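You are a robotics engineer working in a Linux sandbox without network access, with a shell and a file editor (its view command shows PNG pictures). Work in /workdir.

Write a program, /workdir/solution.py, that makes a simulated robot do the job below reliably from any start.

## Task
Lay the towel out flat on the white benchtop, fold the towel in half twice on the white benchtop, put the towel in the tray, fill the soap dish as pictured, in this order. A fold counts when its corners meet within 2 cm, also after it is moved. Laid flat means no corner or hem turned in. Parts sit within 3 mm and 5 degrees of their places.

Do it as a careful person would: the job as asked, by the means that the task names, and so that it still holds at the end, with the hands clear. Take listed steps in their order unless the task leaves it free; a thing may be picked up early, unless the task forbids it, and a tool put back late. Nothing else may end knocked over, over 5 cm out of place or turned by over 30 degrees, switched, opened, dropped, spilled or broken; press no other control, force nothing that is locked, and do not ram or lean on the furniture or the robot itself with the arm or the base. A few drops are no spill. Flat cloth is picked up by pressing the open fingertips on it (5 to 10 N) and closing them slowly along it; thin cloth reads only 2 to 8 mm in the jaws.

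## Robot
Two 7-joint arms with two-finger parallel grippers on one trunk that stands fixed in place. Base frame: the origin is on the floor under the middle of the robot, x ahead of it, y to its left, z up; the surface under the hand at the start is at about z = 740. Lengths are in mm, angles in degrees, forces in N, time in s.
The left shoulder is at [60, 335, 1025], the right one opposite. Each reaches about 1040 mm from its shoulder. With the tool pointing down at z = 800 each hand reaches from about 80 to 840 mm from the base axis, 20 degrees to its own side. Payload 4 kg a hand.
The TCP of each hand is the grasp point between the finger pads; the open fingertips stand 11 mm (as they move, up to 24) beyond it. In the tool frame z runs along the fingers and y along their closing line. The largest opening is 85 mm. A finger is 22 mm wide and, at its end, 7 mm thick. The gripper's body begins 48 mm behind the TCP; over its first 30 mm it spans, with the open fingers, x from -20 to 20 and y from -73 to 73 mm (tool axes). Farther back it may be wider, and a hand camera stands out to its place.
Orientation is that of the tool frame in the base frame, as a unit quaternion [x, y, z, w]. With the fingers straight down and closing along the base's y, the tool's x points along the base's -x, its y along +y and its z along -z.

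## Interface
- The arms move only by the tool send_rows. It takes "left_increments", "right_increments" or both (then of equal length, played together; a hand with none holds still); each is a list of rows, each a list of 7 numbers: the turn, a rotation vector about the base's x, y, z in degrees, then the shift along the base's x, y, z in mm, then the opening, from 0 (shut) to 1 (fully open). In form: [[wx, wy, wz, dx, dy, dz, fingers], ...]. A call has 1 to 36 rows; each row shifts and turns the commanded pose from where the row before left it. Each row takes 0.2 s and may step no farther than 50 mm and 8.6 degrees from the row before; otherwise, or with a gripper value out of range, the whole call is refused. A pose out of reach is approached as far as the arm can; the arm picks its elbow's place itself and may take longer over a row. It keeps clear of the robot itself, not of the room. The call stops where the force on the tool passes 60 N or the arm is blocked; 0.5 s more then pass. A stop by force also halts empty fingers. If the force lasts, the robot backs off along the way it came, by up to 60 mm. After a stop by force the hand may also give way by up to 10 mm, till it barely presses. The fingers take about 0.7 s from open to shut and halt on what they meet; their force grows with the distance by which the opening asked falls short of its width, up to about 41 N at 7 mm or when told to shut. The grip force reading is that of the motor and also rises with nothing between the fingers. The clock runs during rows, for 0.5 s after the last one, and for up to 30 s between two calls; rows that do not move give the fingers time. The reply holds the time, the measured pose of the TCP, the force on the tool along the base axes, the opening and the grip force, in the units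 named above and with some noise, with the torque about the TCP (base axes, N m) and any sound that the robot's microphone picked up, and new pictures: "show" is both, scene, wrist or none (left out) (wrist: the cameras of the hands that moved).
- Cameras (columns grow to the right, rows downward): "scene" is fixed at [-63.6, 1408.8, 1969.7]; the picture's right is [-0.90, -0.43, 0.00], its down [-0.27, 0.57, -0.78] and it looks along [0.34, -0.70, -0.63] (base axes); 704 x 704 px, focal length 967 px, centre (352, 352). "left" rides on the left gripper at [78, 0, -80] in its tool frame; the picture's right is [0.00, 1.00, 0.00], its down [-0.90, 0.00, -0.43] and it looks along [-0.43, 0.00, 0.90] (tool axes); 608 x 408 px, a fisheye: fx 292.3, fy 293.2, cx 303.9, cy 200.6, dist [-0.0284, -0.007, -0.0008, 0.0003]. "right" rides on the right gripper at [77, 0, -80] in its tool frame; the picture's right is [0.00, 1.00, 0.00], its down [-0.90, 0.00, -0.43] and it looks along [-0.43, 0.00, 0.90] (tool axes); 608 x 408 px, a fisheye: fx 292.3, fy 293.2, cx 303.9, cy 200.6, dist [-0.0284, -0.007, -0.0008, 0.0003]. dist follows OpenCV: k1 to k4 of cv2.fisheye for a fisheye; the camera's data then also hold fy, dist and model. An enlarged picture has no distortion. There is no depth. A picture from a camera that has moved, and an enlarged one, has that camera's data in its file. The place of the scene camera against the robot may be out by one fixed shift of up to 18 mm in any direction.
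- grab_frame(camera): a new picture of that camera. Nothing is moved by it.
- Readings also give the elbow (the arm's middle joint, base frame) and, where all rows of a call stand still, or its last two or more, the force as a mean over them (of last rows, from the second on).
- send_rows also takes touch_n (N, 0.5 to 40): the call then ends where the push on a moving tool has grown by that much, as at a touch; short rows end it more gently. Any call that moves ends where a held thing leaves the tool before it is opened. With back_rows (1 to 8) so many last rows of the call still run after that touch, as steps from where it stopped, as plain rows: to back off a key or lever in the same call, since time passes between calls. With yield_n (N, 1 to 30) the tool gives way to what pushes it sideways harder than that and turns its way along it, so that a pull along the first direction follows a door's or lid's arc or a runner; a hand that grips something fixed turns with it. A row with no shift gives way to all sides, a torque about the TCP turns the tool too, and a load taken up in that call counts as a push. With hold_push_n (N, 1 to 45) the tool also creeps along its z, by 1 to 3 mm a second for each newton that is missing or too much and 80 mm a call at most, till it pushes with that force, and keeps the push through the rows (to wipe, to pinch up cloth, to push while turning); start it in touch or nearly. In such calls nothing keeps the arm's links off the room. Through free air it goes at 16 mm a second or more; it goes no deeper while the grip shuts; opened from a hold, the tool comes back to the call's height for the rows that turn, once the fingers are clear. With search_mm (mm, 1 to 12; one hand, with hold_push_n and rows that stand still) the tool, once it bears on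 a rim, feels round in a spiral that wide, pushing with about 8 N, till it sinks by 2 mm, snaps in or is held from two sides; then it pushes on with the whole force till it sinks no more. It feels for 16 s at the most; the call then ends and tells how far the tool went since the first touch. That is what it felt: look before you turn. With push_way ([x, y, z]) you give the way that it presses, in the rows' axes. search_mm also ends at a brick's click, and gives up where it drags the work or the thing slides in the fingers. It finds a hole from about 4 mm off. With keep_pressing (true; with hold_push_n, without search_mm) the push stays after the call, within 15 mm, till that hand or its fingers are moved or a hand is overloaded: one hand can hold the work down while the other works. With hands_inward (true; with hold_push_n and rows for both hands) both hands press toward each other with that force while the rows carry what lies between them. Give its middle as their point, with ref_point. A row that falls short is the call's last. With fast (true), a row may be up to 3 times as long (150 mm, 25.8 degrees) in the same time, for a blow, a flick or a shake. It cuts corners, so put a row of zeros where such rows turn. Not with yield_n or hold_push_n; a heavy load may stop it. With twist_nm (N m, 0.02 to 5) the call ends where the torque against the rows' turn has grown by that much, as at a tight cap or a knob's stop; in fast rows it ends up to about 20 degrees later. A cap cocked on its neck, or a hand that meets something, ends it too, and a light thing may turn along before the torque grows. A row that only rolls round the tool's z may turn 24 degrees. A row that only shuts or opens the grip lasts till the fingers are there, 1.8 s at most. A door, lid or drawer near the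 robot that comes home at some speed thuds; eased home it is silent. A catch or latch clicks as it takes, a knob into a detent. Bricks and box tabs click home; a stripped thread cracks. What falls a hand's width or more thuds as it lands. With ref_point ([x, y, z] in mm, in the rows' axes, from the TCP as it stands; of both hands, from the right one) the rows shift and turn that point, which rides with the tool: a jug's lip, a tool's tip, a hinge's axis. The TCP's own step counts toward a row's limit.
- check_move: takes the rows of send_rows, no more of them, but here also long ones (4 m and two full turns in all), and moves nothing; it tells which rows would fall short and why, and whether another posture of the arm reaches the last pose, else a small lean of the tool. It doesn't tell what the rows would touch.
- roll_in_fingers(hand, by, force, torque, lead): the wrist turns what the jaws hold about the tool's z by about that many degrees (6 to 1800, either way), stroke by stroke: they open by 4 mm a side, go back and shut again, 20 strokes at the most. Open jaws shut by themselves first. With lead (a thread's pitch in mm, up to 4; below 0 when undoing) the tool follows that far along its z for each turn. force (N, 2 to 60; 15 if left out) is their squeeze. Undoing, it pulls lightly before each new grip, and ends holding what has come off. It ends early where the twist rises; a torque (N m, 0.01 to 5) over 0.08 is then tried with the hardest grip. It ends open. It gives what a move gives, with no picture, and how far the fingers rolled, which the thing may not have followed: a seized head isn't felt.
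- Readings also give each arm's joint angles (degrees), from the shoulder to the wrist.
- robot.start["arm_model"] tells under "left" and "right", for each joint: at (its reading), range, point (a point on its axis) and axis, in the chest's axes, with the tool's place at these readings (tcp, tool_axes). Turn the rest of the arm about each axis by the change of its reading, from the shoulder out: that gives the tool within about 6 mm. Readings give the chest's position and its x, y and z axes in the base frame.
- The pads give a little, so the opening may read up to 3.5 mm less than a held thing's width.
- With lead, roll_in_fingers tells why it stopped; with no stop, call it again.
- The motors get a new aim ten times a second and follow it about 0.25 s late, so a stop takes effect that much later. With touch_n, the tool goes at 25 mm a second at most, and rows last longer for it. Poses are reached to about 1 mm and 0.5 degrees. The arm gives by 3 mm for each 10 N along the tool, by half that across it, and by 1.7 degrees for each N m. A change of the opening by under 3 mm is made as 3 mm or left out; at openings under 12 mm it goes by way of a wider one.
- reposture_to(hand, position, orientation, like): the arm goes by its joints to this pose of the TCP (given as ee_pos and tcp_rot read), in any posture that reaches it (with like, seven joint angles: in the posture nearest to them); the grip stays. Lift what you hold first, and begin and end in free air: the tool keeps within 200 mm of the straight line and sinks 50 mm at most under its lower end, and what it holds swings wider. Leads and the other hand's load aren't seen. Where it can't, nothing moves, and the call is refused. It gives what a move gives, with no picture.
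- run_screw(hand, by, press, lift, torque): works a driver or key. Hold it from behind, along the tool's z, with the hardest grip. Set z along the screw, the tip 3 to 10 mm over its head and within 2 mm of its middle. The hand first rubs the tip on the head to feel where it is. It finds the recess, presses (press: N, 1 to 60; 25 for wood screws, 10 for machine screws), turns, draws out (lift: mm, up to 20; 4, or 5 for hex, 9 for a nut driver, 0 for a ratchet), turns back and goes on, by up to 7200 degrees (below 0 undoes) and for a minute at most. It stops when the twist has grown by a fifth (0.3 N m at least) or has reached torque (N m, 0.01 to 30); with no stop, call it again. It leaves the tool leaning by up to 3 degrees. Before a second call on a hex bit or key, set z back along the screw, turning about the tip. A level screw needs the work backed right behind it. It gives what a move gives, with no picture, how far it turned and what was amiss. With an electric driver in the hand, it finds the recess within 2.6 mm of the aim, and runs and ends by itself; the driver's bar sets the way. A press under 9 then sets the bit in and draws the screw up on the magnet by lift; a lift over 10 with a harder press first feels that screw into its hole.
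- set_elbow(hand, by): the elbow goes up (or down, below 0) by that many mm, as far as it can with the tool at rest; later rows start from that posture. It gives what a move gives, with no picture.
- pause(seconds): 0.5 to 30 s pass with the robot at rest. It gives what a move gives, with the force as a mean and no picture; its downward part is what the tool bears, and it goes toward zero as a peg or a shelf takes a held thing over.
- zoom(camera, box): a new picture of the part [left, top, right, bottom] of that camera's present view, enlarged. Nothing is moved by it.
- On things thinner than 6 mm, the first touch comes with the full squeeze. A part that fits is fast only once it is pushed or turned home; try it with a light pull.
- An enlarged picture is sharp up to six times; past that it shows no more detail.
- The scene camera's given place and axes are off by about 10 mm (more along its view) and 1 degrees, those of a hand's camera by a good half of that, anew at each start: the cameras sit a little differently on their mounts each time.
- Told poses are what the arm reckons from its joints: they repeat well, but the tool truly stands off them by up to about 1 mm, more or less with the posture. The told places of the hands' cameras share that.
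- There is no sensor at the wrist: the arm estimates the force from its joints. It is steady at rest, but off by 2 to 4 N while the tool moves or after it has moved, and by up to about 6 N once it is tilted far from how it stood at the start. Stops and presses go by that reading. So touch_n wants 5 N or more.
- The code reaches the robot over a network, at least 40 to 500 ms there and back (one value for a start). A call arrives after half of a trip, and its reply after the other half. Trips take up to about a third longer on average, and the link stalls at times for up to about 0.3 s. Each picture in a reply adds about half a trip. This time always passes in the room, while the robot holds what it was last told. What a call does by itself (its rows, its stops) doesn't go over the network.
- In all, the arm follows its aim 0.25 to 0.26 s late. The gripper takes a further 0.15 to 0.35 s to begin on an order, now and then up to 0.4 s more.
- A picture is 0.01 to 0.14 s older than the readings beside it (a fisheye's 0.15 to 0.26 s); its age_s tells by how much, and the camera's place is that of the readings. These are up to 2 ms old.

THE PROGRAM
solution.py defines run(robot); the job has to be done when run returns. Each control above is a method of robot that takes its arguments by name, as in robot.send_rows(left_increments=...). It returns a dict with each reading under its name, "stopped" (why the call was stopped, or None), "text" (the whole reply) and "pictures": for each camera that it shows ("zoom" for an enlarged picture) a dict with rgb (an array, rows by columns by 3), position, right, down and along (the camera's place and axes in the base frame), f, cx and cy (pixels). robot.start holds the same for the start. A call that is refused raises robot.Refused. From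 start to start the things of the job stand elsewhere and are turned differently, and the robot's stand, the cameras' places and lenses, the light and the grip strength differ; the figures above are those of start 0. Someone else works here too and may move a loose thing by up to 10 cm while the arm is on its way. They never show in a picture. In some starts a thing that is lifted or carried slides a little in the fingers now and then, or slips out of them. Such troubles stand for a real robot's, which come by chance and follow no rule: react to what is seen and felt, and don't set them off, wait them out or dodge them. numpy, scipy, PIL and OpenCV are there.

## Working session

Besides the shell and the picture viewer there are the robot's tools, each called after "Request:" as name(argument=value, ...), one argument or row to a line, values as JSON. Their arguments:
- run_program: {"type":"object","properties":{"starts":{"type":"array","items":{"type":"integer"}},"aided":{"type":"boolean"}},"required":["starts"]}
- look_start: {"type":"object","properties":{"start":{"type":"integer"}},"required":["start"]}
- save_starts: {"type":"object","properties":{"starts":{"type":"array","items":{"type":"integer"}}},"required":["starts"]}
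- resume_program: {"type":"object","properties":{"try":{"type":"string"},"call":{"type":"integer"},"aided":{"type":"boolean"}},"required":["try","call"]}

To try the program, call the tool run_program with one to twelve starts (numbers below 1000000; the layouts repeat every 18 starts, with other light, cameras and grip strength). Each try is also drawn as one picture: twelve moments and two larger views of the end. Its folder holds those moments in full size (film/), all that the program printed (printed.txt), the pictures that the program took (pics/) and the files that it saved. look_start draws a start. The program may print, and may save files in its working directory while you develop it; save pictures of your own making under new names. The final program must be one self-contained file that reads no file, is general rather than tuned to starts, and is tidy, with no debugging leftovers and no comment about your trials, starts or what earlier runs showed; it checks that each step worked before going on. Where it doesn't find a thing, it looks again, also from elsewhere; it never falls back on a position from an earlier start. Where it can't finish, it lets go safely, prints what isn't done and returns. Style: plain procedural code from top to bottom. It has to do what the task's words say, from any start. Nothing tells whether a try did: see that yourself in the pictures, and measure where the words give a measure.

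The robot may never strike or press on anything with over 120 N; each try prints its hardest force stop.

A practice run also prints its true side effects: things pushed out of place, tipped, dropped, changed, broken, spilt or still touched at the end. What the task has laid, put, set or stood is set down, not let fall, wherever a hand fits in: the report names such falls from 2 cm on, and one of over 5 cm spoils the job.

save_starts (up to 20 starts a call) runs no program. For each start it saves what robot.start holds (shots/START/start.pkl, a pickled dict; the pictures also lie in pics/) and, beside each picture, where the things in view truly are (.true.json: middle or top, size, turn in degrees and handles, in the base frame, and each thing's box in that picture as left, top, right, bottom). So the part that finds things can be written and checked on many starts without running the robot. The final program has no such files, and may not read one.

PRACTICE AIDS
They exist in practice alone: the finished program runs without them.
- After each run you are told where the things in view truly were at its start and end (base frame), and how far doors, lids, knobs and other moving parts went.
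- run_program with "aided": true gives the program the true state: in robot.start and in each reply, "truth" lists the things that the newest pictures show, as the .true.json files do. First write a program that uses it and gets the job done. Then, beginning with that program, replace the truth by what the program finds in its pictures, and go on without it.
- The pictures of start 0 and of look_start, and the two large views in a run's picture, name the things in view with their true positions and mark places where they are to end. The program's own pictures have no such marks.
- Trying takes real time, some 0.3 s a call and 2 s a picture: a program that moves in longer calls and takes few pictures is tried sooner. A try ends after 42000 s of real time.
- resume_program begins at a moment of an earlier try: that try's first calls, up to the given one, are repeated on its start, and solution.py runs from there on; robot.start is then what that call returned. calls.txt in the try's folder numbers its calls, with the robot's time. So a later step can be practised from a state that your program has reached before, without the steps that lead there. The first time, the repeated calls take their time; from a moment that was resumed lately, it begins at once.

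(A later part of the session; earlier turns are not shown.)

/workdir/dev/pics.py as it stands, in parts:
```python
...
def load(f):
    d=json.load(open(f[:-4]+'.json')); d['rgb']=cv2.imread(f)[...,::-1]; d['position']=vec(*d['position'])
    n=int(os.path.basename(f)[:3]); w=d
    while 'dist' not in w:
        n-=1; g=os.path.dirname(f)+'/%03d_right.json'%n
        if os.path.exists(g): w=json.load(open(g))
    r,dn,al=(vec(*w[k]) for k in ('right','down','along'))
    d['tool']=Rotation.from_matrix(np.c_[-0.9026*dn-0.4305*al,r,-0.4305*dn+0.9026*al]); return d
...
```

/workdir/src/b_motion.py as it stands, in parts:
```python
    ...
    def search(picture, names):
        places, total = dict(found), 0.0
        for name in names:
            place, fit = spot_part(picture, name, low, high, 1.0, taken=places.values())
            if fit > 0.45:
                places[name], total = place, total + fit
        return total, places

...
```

```bash
cd /workdir; for s in 1 11 12 15; do echo == $s; grep -A7 '> put_in_tray' runs/027_start$s/log.txt | cut -c1-300; done; cat dev/sheet.py dev/mont.py dev/x3b.py dev/st11.py
```

```text
== 1
 603.5 #220 > put_in_tray ({middle:(513,-223) way:(0.02,1.00) size:(158,208) gap:13.9})
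 603.5 #220 > slide_towel ((536,-273),(0.69,-0.72),(0.00,125))
 617.0 #226 VIEW 16 size (157,209) gap 0.93 true ((583,-183,765),(584,-203,744),(590,-200,750),(590,-198,761)) 0.26 (((439,-5.2),0.40),((592,2.51),0.16))
 617.0 #226 lies_in_tray ({middle:(517,-102) way:(0.02,1.00) size:(157,209) gap:12.3}) -> False 
 620.2 #228 VIEW 17 size (157,208) gap 0.92 true ((583,-183,765),(584,-203,744),(590,-200,750),(590,-198,761)) 0.26 (((438,-13.6),0.39),((593,-12.6),0.23))
 620.2 #228 > put_in_tray ({middle:(517,-102) way:(0.02,1.00) size:(157,209) gap:12.3})
 637.4 #232 sweep  -> None L(540,-153,12.0) w13.2 F(-2,1,8) R(330,-580,340) w85.2 F(2,0,-2)
 654.3 #237 sweep  -> None L(693,246,19.5) w86.3 F(0,1,2) R(330,-580,340) w85.2 F(1,0,-2)
 664.3 #241 VIEW 18 size (198,224) gap 0.79 true ((740,291,763),(672,162,750),(755,293,749),(752,297,761)) 0.28 (((762,307),0.13))
 664.3 #241 is_flat ({middle:(639,233) way:(0.98,-0.19) size:(198,224) gap:58.7}) -> False L(331,580,340) w85.2 F(0,0,0) R(536,55.2,322) w85.2 F(0,0,-1)
 664.3 #241 > untangle ({middle:(639,233) way:(0.98,-0.19) size:(198,224) gap:58.7},0)
 664.3 #241 > draw_out ({point:(762,307) inward:(-0.84,-0.55) sure:0.13 square:True},0)
 680.0 #245 pinch ({left:((743,288),166,36.0,(-3.6,-14.6))},65) -> None L(741,275,17.0) w5.2 F(-1,0,7) R(330,-580,340) w85.2 F(0,0,-1)
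== 11
1321.5 #424 > put_in_tray ({middle:(412,-105) way:(0.03,1.00) size:(171,209) gap:19.7})
1341.1 #428 sweep  -> None L(441,-155,10.1) w12.8 F(0,3,7) R(330,-580,341) w84.8 F(-1,0,0)
1360.5 #433 sweep  -> None L(620,394,16.9) w86.3 F(1,1,4) R(330,-580,341) w84.8 F(-1,0,0)
1371.3 #437 VIEW 31 size (191,229) gap 0.81 true ((622,457,755),(672,314,749),(652,465,751),(657,442,759)) 0.28 (((716,341),0.26))
1371.3 #437 is_flat ({middle:(590,349) way:(0.92,0.40) size:(191,229) gap:52.4}) -> False L(330,580,339) w85.2 F(1,0,0) R(473,184,322) w84.8 F(-2,0,0)
1371.3 #437 > untangle ({middle:(590,349) way:(0.92,0.40) size:(191,229) gap:52.4},0)
1371.3 #437 > draw_out ({point:(716,341) inward:(-0.95,0.30) sure:0.26 square:True},0)
1387.9 #441 pinch ({left:((691,354),213,36.0,(-8.2,12.6))},65) -> None L(686,365,16.4) w3.6 F(3,-1,6) R(330,-580,340) w84.8 F(-1,0,0)
== 12
 580.6 #219 > put_in_tray ({middle:(424,-232) way:(0.01,-1.00) size:(156,210) gap:17.6})
 580.6 #219 > slide_towel ((448,-282),(0.72,-0.70),(0.00,64.9))
 592.8 #225 VIEW 15 size (155,208) gap 0.93 true ((499,-265,743),(502,-247,767),(503,-266,756),(502,-263,748)) 0.26 (((503,-269),0.16),((344,-82.4),0.56),((494,-61.9),0.21))
 592.8 #225 lies_in_tray ({middle:(425,-168) way:(0.02,-1.00) size:(155,208) gap:17.7}) -> False 
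 596.0 #227 VIEW 16 size (157,210) gap 0.88 true ((499,-265,743),(502,-247,767),(503,-266,756),(502,-263,748)) 0.26 (((346,-277),0.50),((502,-276),0.62),((489,-69.2),0.36))
 596.0 #227 > put_in_tray ({middle:(425,-168) way:(0.02,-1.00) size:(155,208) gap:17.7})
 612.5 #231 sweep  -> None L(449,-218,12.6) w10.1 F(-1,1,8) R(330,-581,340) w84.7 F(0,1,0)
 629.9 #236 sweep  -> None L(664,246,16.2) w86.1 F(1,4,3) R(330,-581,340) w84.7 F(0,1,0)
 639.7 #240 VIEW 17 size (202,335) gap 0.64 true ((524,80.0,743),(700,317,757),(728,313,749),(618,56.0,743)) 0.35 (((617,55.1),0.86),((724,178),0.81),((471,107),0.22),((731,315),0.31))
 639.7 #240 is_flat ({middle:(608,200) way:(0.65,0.76) size:(202,335) gap:66.1}) -> False L(330,580,340) w85.0 F(0,2,0) R(508,57.9,322) w84.7 F(0,0,0)
 639.7 #240 > untangle ({middle:(608,200) way:(0.65,0.76) size:(202,335) gap:66.1},0)
 639.7 #240 > draw_out ({point:(617,55.1) inward:(-0.59,0.81) sure:0.86 square:True},0)
 655.0 #244 pinch ({left:((608,81.3),170,36.0,(2.70,14.8))},65) -> None L(611,94.2,5.5) w6.3 F(-3,1,7) R(330,-581,339) w84.7 F(0,0,-1)
== 15
 393.5 #143 > put_in_tray ({middle:(483,-90.9) way:(0.02,-1.00) size:(155,208) gap:14.5})
 412.6 #147 sweep  -> None L(507,-138,11.9) w15.6 F(0,1,8) R(329,-580,341) w85.2 F(0,0,0)
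 431.3 #152 sweep  -> None L(554,481,23.7) w85.2 F(0,0,2) R(330,-580,341) w85.2 F(1,0,0)
 442.2 #156 VIEW 10 size (173,207) gap 0.88 true ((581,546,765),(586,543,758),(591,542,750),(568,540,771)) 0.24 (((644,421),0.77),((589,564),0.36),((417,524),0.60))
 442.2 #156 lies_in_tray ({middle:(523,465) way:(0.96,0.29) size:(173,207) gap:20.3}) -> True 
 446.4 #158 > move_part (dish,(430,-36.0))
 451.9 #160 measure (pic,dish,(380,-370)) -> (379,-371) 
 459.1 #163 pick_part (dish,(430,-36.0)) -> (210,(0.29,0.77,-41.2)) L(330,580,340) w85.2 F(0,0,0) R(378,-372,24.9) w70.0 F(0,0,2)
import sys, glob, cv2, numpy as np
run=sys.argv[1]; ks=sys.argv[2].split(','); w=int(sys.argv[3]) if len(sys.argv)>3 else 250; n=int(sys.argv[4]) if len(sys.argv)>4 else 8
rows=[]
for k in ks:
    ims=[cv2.imread(f) for f in sorted(glob.glob(f'runs/{run}_start{k}/v*.jpg'))]
    out=[]
    for i,im in enumerate(ims):
        im=im[90:,50:-20].copy(); im=cv2.resize(im,(w,int(im.shape[0]*w/im.shape[1])),interpolation=cv2.INTER_AREA); cv2.putText(im,f's{k} v{i}',(3,14),0,.5,(0,0,255),2); out.append(im)
    if not out: continue
    while len(out)%n: out.append(np.zeros_like(out[0]))
    for i in range(0,len(out),n): rows.append(np.hstack([cv2.resize(o,out[0].shape[1::-1]) for o in out[i:i+n]]))
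cv2.imwrite('view/m.png',np.vstack(rows))
import sys, cv2, numpy as np
def mont(files, out, cols=3, w=600):
    ims=[]
    for f in files:
        im=cv2.imread(f) if isinstance(f,str) else f
        h=int(im.shape[0]*w/im.shape[1])
        im=cv2.resize(im,(w,h),interpolation=cv2.INTER_AREA)
        if isinstance(f,str): cv2.putText(im,'/'.join(f.split('/')[-3:]).replace('/pics','').replace('.png',''),(5,15),0,.5,(0,0,255),1)
        ims.append(im)
    rows=[]
    for i in range(0,len(ims),cols):
        r=ims[i:i+cols]; H=max(x.shape[0] for x in r)
        r=[np.pad(x,((0,H-x.shape[0]),(0,0),(0,0))) for x in r]+[np.zeros((H,w,3),np.uint8)]*(cols-len(r))
        rows.append(np.hstack(r))
    cv2.imwrite(out,np.vstack(rows))
if __name__=='__main__':
    mont(sys.argv[4:],sys.argv[1],int(sys.argv[2]),int(sys.argv[3]))
def tell(tag):
    T = S['robot'].zoom(camera='scene', box=[200, 200, 500, 500]); log('SNAP 0', tag, TRUTH['towel']['own_corners'], hands())
def run(robot):
    restore(robot)
    try:
        t = see_towel(); m, w = t['middle'], -t['way'] * np.sign(t['way'][1]); v = across(w)
        tip = m + w * t['size'][1] / 2 + v * t['size'][0] / 2; d = unit(w + v)
        H = 'right'; width = 60
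        place = tip - d * (30 + width / 2)
        travel({H: (vec(*place, 34), yaw_to_close(H, place, d, 90), vec(0, 0), width, True)}, clear=70)
        shift([H], vec(0, 0, -38), step=5, touch_n=6); tell('touch')
        P = dict(hold_push_n=5, push_way=[0, 0, -1])
        shift([H], vec(*w * 50, 0), step=10, **P); tell('dragged')
        p, R = pose(H)
        move({H: [(p + vec(*(along(a - 90) * 70 - along(-90) * 70), 0), Rotation.from_euler('z', a, degrees=True) * R, None) for a in range(15, 91, 15)]}, step=10, **P); tell('turned')
        shift([H], vec(-100, 120, 0), step=10, **P); tell('dragged2')
        shift([H], vec(0, 0, 90), step=20); tell('free')
        t = see_towel(); m, w = t['middle'], t['way'] * np.sign(t['way'][0]); v = across(w)
        tip = m + w * t['size'][1] / 2 + v * t['size'][0] / 2; d = unit(w + v)
        H = 'left'; width = 84
        place = tip - d * (36 + width / 2)
        travel({'right': parked('right')})
        travel({H: (vec(*place, 34), yaw_to_close(H, place, d), vec(0, 0), width, True)}, clear=70)
        shift([H], vec(0, 0, -38), step=5, touch_n=6); log('touch', hands())
        sweep(H, width, 0, 7, vec(0, 0)); snap('pinched', 55)
        middle, bearing = S['tray']; w2 = along(bearing); v2 = across(w2); d2 = unit(w2 + v2)
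        end = middle + w2 * t['size'][1] / 2 + v2 * t['size'][0] / 2 - d2 * 45
        yaw = yaw_of(H); yaw2 = yaw + wrap(heading(d2) - heading(d))
        to = lambda p, h, y: (*hand_pose(H, vec(*p, h), y), None)
        move({H: [to(place - d * 10, 60, yaw), to(place - d * 60, 140, yaw), to(place - d * 100, 235, yaw), to(end - d2 * 150, 240, yaw2)]}, 25); snap('lifted', 85)
        curve = [to(end + d2 * (18 - b), h + 14, yaw2) for b, h in laying_curve(150, 12, 40)]
        move({H: curve[:4]}, 20); snap('landing', 75)
        move({H: curve[4:]}, 20); snap('low', 70)
        move({H: [to(end + d2 * 8, 40, yaw2), to(end, 32, yaw2)]}, 10)
        shift([H], vec(0, 0, -28), step=5, touch_n=6); snap('down', 65)
        sweep(H, 18, width, 5, d2 * -(width / 2 - 9)); snap('open', 65)
        shift([H], vec(0, 0, 110), step=20); tell('free')
        see_towel(S['tray'][0] - (60, 180))
    except Exception as e:
        log(repr(e), hands(), S['reply']['left_joint angles'], S['reply']['right_joint angles']); print(repr(e))
def restore(robot):
    S.update(robot=Spy(robot), reply=robot.start, asked={h: min(85., float(robot.start[h + '_width'])) for h in HANDS}, fitted=[], held=None, drawn=-1, id='s11')
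    S.update({'edge': 326, 'right end': -464, 'left end': 213, 'mount': vec(*[-2.45, 2.44, 4.9, 0.19, 0.06, 0.45]), 'white': vec(*[-0.04839515686035156, 0.050271034240722656]), 'tray': (vec(*[586.6414794921875, 359.4102783203125]), 15.94539737701416), 'dish home': vec(*(646, -150))})
    S['parts'] = {n: vec(*p) for n, p in {'soap': (531, -420), 'grid': (447, -378), 'loofah': (570, -351), 'dish': (633, -422), 'lid': (371, -421)}.items()}
```

```bash
cd /workdir; python dev/sheet.py 027 1 240 8; cp view/m.png view/m1.png; python dev/sheet.py 027 11 240 8; cp view/m.png view/m2.png
```

```text
(no output)
```

View /workdir/view/m1.png

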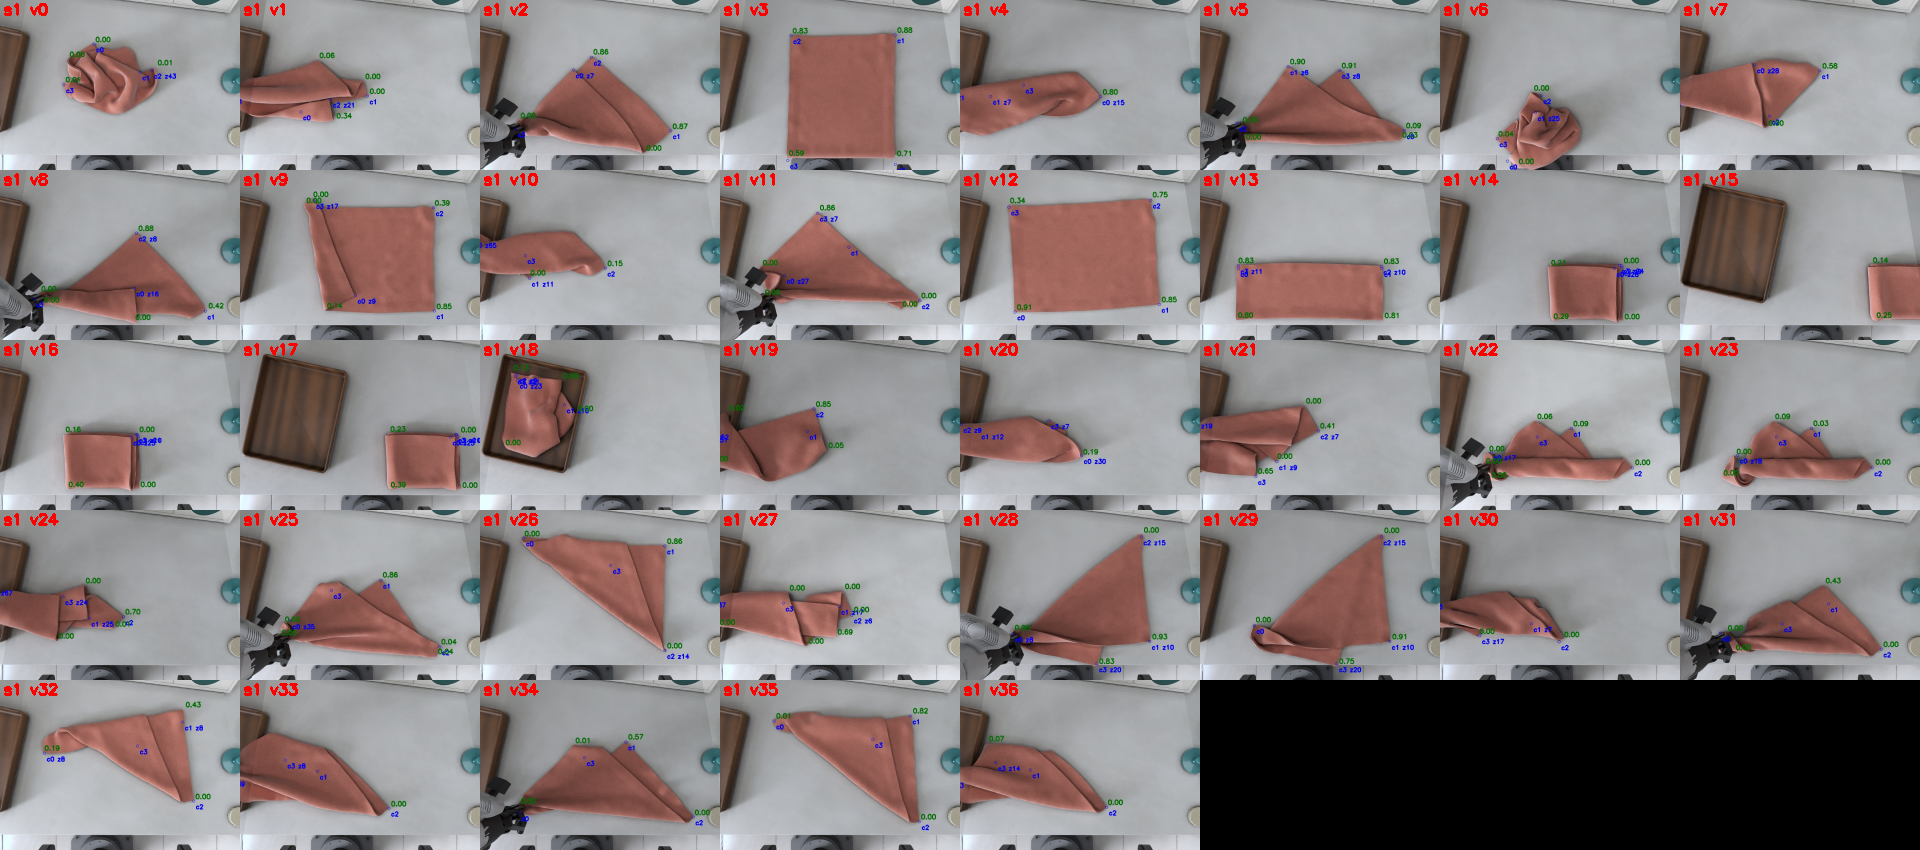

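View /workdir/view/m2.png

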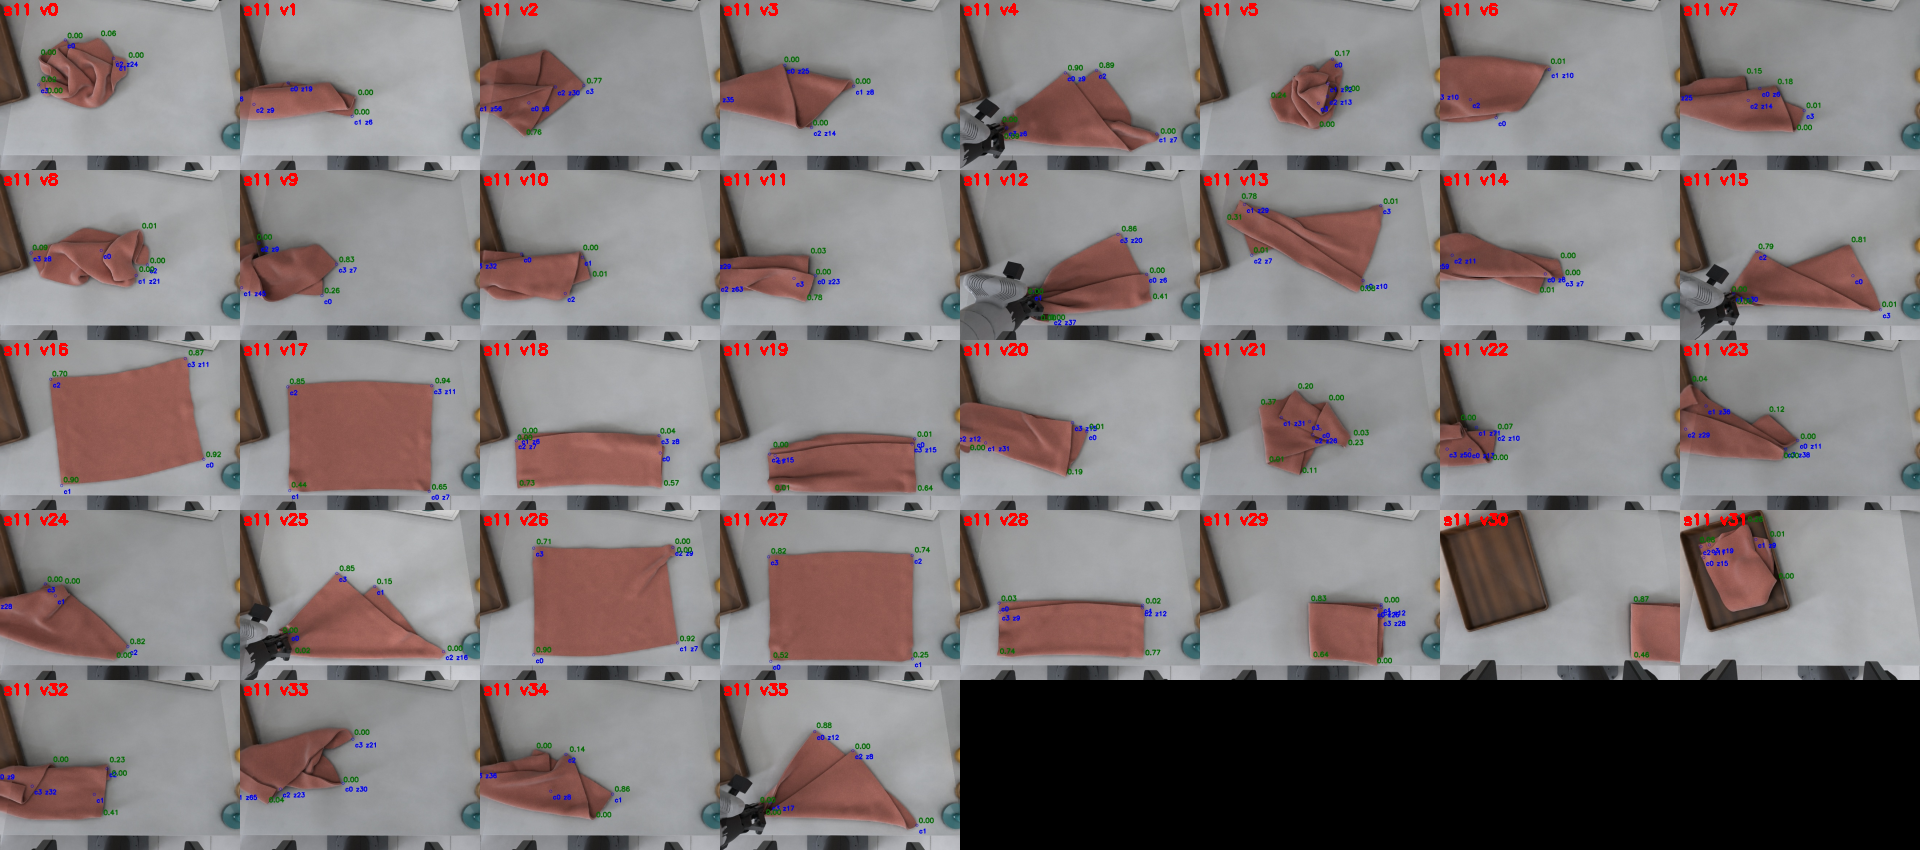

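```bash
cd /workdir; nproc; for d in runs/02[0-7]*; do echo $d $(stat -c %y $d/film.png | cut -c12-19) $(tail -1 $d/calls.txt | cut -c1-60); done; ls -la --time-style=full-iso runs/027_start1/v00.jpg runs/027_start1/v36.jpg runs/027_start1/solution.py; cat dev/last.sh dev/build.sh
```

```text
2
runs/020_start11 00:00:00 181 426.6 s send_rows
runs/021_start11 00:00:00 201 464.7 s zoom
runs/022_start11 00:00:00 185 423.7 s zoom
runs/023_start11 00:00:00 183 431.4 s zoom
runs/024_start11 00:00:00 163 374.5 s zoom
runs/025_start11 00:00:00 185 416.8 s zoom
runs/026_start11 00:00:00 201 456.9 s zoom
runs/027_start1 00:00:00 484 1237.5 s send_rows
runs/027_start11 00:00:00 547 1556.0 s send_rows
runs/027_start12 00:00:00 384 947.5 s send_rows
runs/027_start15 00:00:00 292 619.4 s send_rows
runs/027_start16 00:00:00 117 212.5 s send_rows
runs/027_start7 00:00:00 232 516.7 s send_rows
-rw-r--r-- 1 agent agent 67257 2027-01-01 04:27:19.525865161 +0000 runs/027_start1/solution.py
-rw-r--r-- 1 agent agent 82857 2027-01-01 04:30:29.510317989 +0000 runs/027_start1/v00.jpg
-rw-r--r-- 1 agent agent 82516 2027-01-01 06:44:16.691700722 +0000 runs/027_start1/v36.jpg
R=${1:-$(ls -d runs/* | tail -1)}; date; python - $R <<'P'
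import sys,re,numpy as np
for l in open(sys.argv[1]+'/log.txt'):
    l=l.rstrip()
    m=re.search(r'(SNAP \d+ \w+|VIEW \d+ size \S+ gap \S+) (?:true )?(\(\(.*?\)\))',l)
    if m:
        C=np.array(eval(m.group(2))); D=np.linalg.norm(C[:,None,:2]-C[None,:,:2],axis=2)
        print(l[:6],m.group(1),'max%d'%D.max(),C[:,:2].mean(0).astype(int),' '.join('%d,%d,z%d'%(*(c[:2]-C[:,:2].mean(0)),c[2]-740) for c in C),*re.findall(r'([\d.]+\) w[\d.]+)',l))
    elif '> ' in l and '->' not in l: pass
    else: print(re.sub(r' F\(.*?\)','',re.sub(r'\(\{left.*-> None','',l))[:230])
P
cd $R; python ../../dev/mont.py ../../view/m.png ${2:-5} ${3:-330} $(ls s[0-9]*.jpg v0[1-9].jpg 2>/dev/null)
cat src/a_vision.py src/b_motion.py src/c_parts.py src/d_towel.py src/e_run.py ${1:+dev/dbg.py dev/$1.py} > solution.py
python -m pyflakes solution.py 2>/dev/null || python -c "import ast;ast.parse(open('solution.py').read())"
```

```bash
cd /workdir; for s in 1 12 15 7 11 16; do grep -h ' ready' runs/027_start$s/log.txt | cut -c1-400;  grep -h ' room' runs/027_start$s/log.txt | cut -c1-400; grep -h 'fit_mount' runs/027_start$s/log.txt | tail -1 | cut -c1-200; done; sed -n 138,150p runs/027_start15/calls.txt | cut -c1-200
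```

```text
  48.4 #18 ready 422 -614 93.1 {soap:(539,-302) grid:(586,-559) loofah:(474,-478) dish:(566,-443) lid:(702,-426)} ((648,234),-12.7) (0.08,0.11)
 104.7 #47 room {soap:(492,-570) grid:(586,-555) loofah:(475,-478) dish:(699,-539) lid:(627,-467)}
  40.3 #15 fit_mount  -> ((6.8,5.5,-2.35,0.10,0.13,-0.39),0.04) 
  44.3 #18 ready 326 -564 88.2 {soap:(528,-475) grid:(418,-298) loofah:(660,-331) dish:(565,-354) lid:(723,-462)} ((618,237),-17.4) (0.02,0.05)
 120.1 #56 room {soap:(528,-475) grid:(451,-522) loofah:(379,-474) dish:(626,-521) lid:(723,-462)}
  37.0 #15 fit_mount  -> ((-3.0,2.63,2.60,0.77,0.17,-0.32),0.04) 
  51.0 #18 ready 326 -414 296 {soap:(390,-226) grid:(560,-89.0) loofah:(474,-346) dish:(430,-36.0) lid:(574,-287)} ((520,444),16.6) (-0.01,0.05)
 117.9 #47 room {soap:(628,-370) grid:(412,-292) loofah:(475,-346) dish:(380,-370) lid:(574,-288)}
  43.5 #15 fit_mount  -> ((-6.5,1.73,11.8,-0.12,0.16,0.13),0.21) 
  48.6 #18 ready 374 -462 256 {soap:(586,-289) grid:(526,-171) loofah:(432,-88.0) dish:(434,-329) lid:(808,-343)} ((703,390),9.3) (0.06,0.10)
 108.4 #47 room {soap:(587,-416) grid:(683,-415) loofah:(539,-339) dish:(434,-329) lid:(808,-343)}
  41.1 #15 fit_mount  -> ((5.7,-3.1,-5.0,0.30,0.49,0.61),0.16) 
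  54.4 #18 ready 324 -464 213 {soap:(505,-306) grid:(447,-378) loofah:(644,-266) dish:(646,-150) lid:(531,-204)} ((586,359),16.0) (-0.05,0.05)
 178.2 #72 room {soap:(544,-373) grid:(447,-378) loofah:(368,-421) dish:(634,-426) lid:(377,-349)}
  45.9 #15 fit_mount  -> ((-2.03,2.47,4.9,0.23,-0.02,0.42),0.14) 
  45.0 #18 ready 224 -462 204 {soap:(287,-387) grid:(295,-118) loofah:(547,-253) dish:(412,-160) lid:(418,-335)} ((444,363),23.9) (0.00,0.05)
  37.7 #15 fit_mount  -> ((-11.2,4.1,7.8,0.04,-0.12,-0.66),0.06) 
138 326.9 s send_rows
139 328.6 s send_rows
140 333.6 s send_rows
141 336.4 s send_rows
142 338.1 s send_rows
143 342.4 s send_rows
144 344.4 s send_rows
145 345.9 s send_rows
146 349.7 s send_rows
147 353.2 s send_rows
148 353.5 s grab_frame
149 353.9 s zoom
150 358.8 s send_rows
```

```bash
cd /workdir; for s in 1 7 11 12 15 16; do echo == $s; for f in runs/027_start$s/v*.jpg; do [ -f $f ] && echo -n "$(stat -c %y $f | cut -c12-16) "; done; echo; stat -c %y runs/027_start$s/log.txt; done; grep -n '' runs/027_start15/calls.txt | sed -n 150,175p; cat runs/027_start15/printed.txt; grep -c . runs/027_start15/calls.txt
```

```text
== 1
04:30 04:33 04:37 04:41 04:44 04:49 04:56 05:00 05:05 05:10 05:14 05:19 05:25 05:28 05:31 05:31 05:33 05:33 05:39 05:43 05:47 05:52 05:58 05:59 06:03 06:08 06:12 06:14 06:18 06:19 06:22 06:27 06:31 06:33 06:37 06:41 06:44 
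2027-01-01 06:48:07.997046014 +0000
== 7
04:30 04:33 04:39 04:43 04:47 04:48 04:49 04:50 04:50 04:51 04:51 04:52 04:53 04:53 04:54 04:55 
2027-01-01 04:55:53.368520206 +0000
== 11
04:32 04:36 04:39 04:43 04:49 04:56 05:00 05:06 05:16 05:20 05:26 05:30 05:37 05:44 05:49 05:56 06:01 06:05 06:08 06:11 06:14 06:21 06:25 06:30 06:34 06:39 06:44 06:48 06:52 06:55 06:56 07:01 07:04 07:08 07:11 07:15 
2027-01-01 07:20:20.438893684 +0000
== 12
04:30 04:33 04:37 04:42 04:45 04:50 04:53 04:58 05:03 05:07 05:11 05:15 05:19 05:23 05:23 05:25 05:25 05:29 05:33 05:38 05:43 05:47 05:52 05:56 06:00 06:05 
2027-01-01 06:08:55.986136626 +0000
== 15
04:30 04:33 04:39 04:44 04:47 04:52 04:56 05:00 05:04 05:04 05:12 
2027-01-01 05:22:11.053672184 +0000
== 16

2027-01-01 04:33:58.213427725 +0000
150:150 358.8 s send_rows
151:151 361.1 s send_rows
152:152 363.0 s send_rows
153:153 364.9 s send_rows
154:154 367.9 s send_rows
155:155 371.1 s send_rows
156:156 374.3 s send_rows
157:157 377.4 s send_rows
158:158 379.6 s send_rows
159:159 381.5 s send_rows
160:160 386.1 s send_rows
161:161 389.9 s send_rows
162:162 390.2 s grab_frame
163:163 390.6 s zoom
164:164 393.5 s send_rows
165:165 393.7 s grab_frame
166:166 394.1 s zoom
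167:167 399.8 s send_rows
168:168 405.3 s send_rows
169:169 407.7 s send_rows
170:170 412.6 s send_rows
171:171 419.6 s send_rows
172:172 424.1 s send_rows
173:173 425.7 s send_rows
174:174 427.3 s send_rows
175:175 431.3 s send_rows
292
```

```bash
cd /workdir; cp -r src dev/src_027; grep -n 'VIEW [34] \|> fold' runs/027_start7/log.txt | head -4 | cut -c1-260; awk '$2>195 && $2<256' runs/027_start7/calls.txt | tr '\n' ';'; echo; cat dev/mock.py; grep -h 'VIEW' runs/027_start*/log.txt runs/013*/log.txt | python -c "
import sys,re,numpy as np
for l in sys.stdin:
    m=re.search(r'true (\(\(.*?\)\)) (\S+)',l)
    if m and float(m.group(2))>0.95:
        C=np.array(eval(m.group(1)))[:,:2]; d=lambda i,j:int(np.linalg.norm(C[i]-C[j]))
        print([d(0,1),d(1,2),d(2,3),d(3,0)],d(0,2),d(1,3),m.group(2))
"
```

```text
38: 213.2 #84 VIEW 3 size (304,398) gap 0.94 true ((697,207,743),(721,-179,744),(439,-206,743),(406,191,744)) 0.99 (((439,-205),0.91),((406,192),0.87),((701,207),0.59),((722,-179),0.78))
40: 213.2 #84 > fold_lengthwise ({middle:(561,1.50) way:(0.06,-1.00) size:(304,398) gap:18.0})
45: 247.3 #96 VIEW 4 size (159,400) gap 0.93 true ((571,211,748),(568,-182,750),(565,-186,743),(567,211,743)) 0.50 (((423,-183),0.86),((570,216),0.82),((568,-185),0.82),((428,213),0.64))
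46: 247.3 #96 > fold_across ({middle:(502,15.5) way:(0.01,1.00) size:(159,400) gap:12.8})
93 195.7 s send_rows;94 198.1 s send_rows;95 203.0 s send_rows;96 204.8 s send_rows;97 206.1 s send_rows;98 210.3 s send_rows;99 213.2 s send_rows;100 213.4 s grab_frame;101 213.6 s zoom;102 217.6 s send_rows;103 219.4 s send_rows;104 221.1 s send_rows;105 229.7 s send_rows;106 232.4 s send_rows;107 233.6 s send_rows;108 237.0 s send_rows;109 238.8 s send_rows;110 240.3 s send_rows;111 243.9 s send_rows;112 247.3 s send_rows;113 247.7 s grab_frame;114 247.9 s zoom;115 252.7 s send_rows;116 254.0 s send_rows;
import pickle, json, sys, glob
src=''.join(open(f).read() for f in sorted(glob.glob('src/*.py')))
exec(src)
def log(*a): pass
def hands(): return ''
class Mock:
    class Refused(Exception): pass
    def __init__(s,k):
        s.start=pickle.load(open(f'shots/{k}/start.pkl','rb')); s.t=0; s.worst=0; s.near=999; s.lean=0; s.minx=999
        s.P={h:hand_pose(h,(400,300*SIDE[h],300),180) for h in HANDS}; s.w={h:85. for h in HANDS}
    def reply(s,stopped=None):
        r=dict(stopped=stopped,clock=s.t)
        for h in HANDS: r[h+'_ee_pos']=list(s.P[h][0]); r[h+'_tcp_rot']=list(s.P[h][1].as_quat()); r[h+'_width']=max(s.w[h],4)
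        return r
    def send_rows(s,**k):
        n=len(k.get('left_increments') or k.get('right_increments')); assert 1<=n<=36
        for i in range(n):
            s.t+=.2
            for h in HANDS:
                if h+'_increments' not in k: continue
                r=np.array(k[h+'_increments'][i]); assert length(r[:3])<=8.6 and length(r[3:6])<=50 and 0<=r[6]<=1,r
                p,R=s.P[h]; p=p+r[3:6]; R=Rotation.from_rotvec(r[:3],degrees=True)*R; s.P[h]=(p,R); s.w[h]=85*r[6]
                wr=p-R.apply([0,0,310]); s.worst=max(s.worst,length(wr-SHOULDER[h])); s.lean=max(s.lean,np.degrees(np.arccos(-R.as_matrix()[2,2].clip(-1,1)))); s.minx=min(s.minx,wr[0])
                if 'touch_n' in k and r[5]<0 and (p+R.apply([0,0,finger_reach(s.w[h])]))[2]<BENCH+4: return s.reply('touch')
            seg=[[s.P[h][0]-s.P[h][1].apply([0,0,d]) for d in (0,100,200,310)] for h in HANDS]
            s.near=min(s.near,min(length(a-b) for a in seg[0] for b in seg[1]))
        s.t+=.5
        return s.reply()
def corner(p,a,b): return dict(point=np.array(p,float),legs=(along(a),along(b)),inward=unit(along(a)+along(b)),sure=1.)
def setup(k):
    T={t['name']:t for t in json.load(open(f'shots/{k}/pics/000_scene.true.json'))['things']}
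    for f in ('left','right'): T.update({t['name']:t for t in json.load(open(f'shots/{k}/pics/000_{f}.true.json'))['things']})
    S.clear(); S['edge']=T['white benchtop']['top'][0]-375; m=Mock(k)
    S['towel at']='bench'; S.update(robot=m,reply=m.reply(),asked={h:85. for h in HANDS},parts={},fitted=[],held=None,drawn=-1); S['dish home']=vec(*T['soap dish']['centre'][:2])
    S['tray']=(vec(*T['wash tray']['top'][:2]),wrap(T['wash tray']['yaw']+90,180)); S['left end']=float(tray_outline()[:,1].min()); S['right end']=T['white benchtop']['top'][1]-525
    return m,T
def rep(m,tag):
    o='%s r%.0f n%.0f l%.0f x%.0f'%(tag,m.worst,m.near,m.lean,m.minx); m.worst=0; m.near=999; m.lean=0; m.minx=999; return o
if __name__=='__main__':
  for k in range(18):
    m,T=setup(k); M=work_middle(); o=[]
    travel({h:parked(h) for h in HANDS})
    look=lambda: (grip(HANDS,40),clear_view(),travel({'right':(vec(M[0]-50,M[1],320),180,vec(-13,0),85,False)}))
    def rect(c,a,b,w):
        u=along(w); P=[c+u*i*b/2+across(u)*j*a/2 for i,j in ((1,1),(1,-1),(-1,-1),(-1,1))]
        return dict(middle=c,way=u,size=vec(a,b),corners=[corner(p,0,90) for p in P],outline=np.float32(P))
    look(); rep(m,''); fold_lengthwise(rect(M+(5,-8),300,400,93)); o.append(rep(m,'f1')); P=folding_place(); l,mg=folding_leans(P)
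    o.append('dx%d dy%d %s m%d'%(P[0]-S['edge']-92,S['left end']-220-P[1],list(l.values()),mg))
    look(); rep(m,''); fold_across(rect(P,155,400,91)); o.append(rep(m,'f2')); c=P-(0,98)
    look(); rep(m,''); put_in_tray(rect(c,158,205,92))
    if S['towel at']=='bench':
        o.append('slid'); c=c+(0,1.4*(length(c+(79,-102)-78*unit(vec(1,-1))-SHOULDER['left'][:2])-700)+25); look(); put_in_tray(rect(c,158,205,92))
    o.append(rep(m,S['towel at']))
    print(k,' | '.join(o),int(m.t))
[397, 288, 390, 290] 484 493 0.99
[397, 295, 374, 282] 475 488 0.96
[384, 287, 396, 292] 484 486 0.99
[390, 286, 395, 289] 487 486 0.99
[386, 286, 393, 252] 488 457 0.96
[378, 289, 399, 281] 477 486 0.98
[397, 295, 387, 283] 486 489 0.99
[376, 292, 397, 285] 480 483 0.97
[386, 283, 398, 291] 486 485 0.99
[384, 292, 396, 285] 485 485 0.98
[386, 272, 397, 292] 480 484 0.96
[393, 272, 392, 289] 487 477 0.97
[384, 285, 396, 292] 484 485 0.98
[397, 289, 392, 291] 487 491 1.00
[384, 287, 394, 292] 480 489 0.98
[397, 292, 386, 282] 489 481 0.98
[396, 295, 376, 287] 477 489 0.98
[383, 287, 398, 288] 483 486 0.96
[384, 291, 398, 291] 485 489 0.97
[377, 284, 398, 290] 478 486 0.96
[396, 291, 387, 286] 483 488 0.98
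```

```bash
cd /workdir; python - <<'P'
import cv2,numpy as np,pickle
ims=[]
for s,v in ((1,14),(12,13),(15,8),(11,29),(15,10),(11,28),(11,18),(7,4)):
    d=pickle.load(open(f'runs/027_start{s}/v{v:02d}.pkl','rb')); view,low=d['view'].astype(np.float32),d['low']
    G=np.nan_to_num(view); im=(np.exp(np.stack([G[...,2]-G[...,1],G[...,2],G[...,2]+G[...,0]],-1))-10).clip(0,255).astype(np.uint8)
    C=np.array(d['truth']['own_corners']); c=np.array(d['truth']['centre'][:2])-low
    h=(130,130) if v not in(28,18,4) else (130,260)
    x0,y0=int(c[0]-h[0]),int(c[1]-h[1]); im=np.pad(im,((200,200),(200,200),(0,0)))[x0+200:x0+200+2*h[0],y0+200:y0+200+2*h[1]]
    k=1.45 if h[1]==130 else 1.2
    im=cv2.resize(im,None,fx=k,fy=k,interpolation=cv2.INTER_CUBIC)
    for p in C: cv2.circle(im,(int((p[1]-low[1]-y0)*k),int((p[0]-low[0]-x0)*k)),2,(255,0,0),-1)
    ims.append(im[::-1,::-1])
a=np.hstack(ims[:5]); b=np.hstack(ims[5:]); b=np.pad(b,((0,0),(0,a.shape[1]-b.shape[1]),(0,0)))
cv2.imwrite('view/m.png',np.vstack([a,b]))
P
```

```text
(no output)
```

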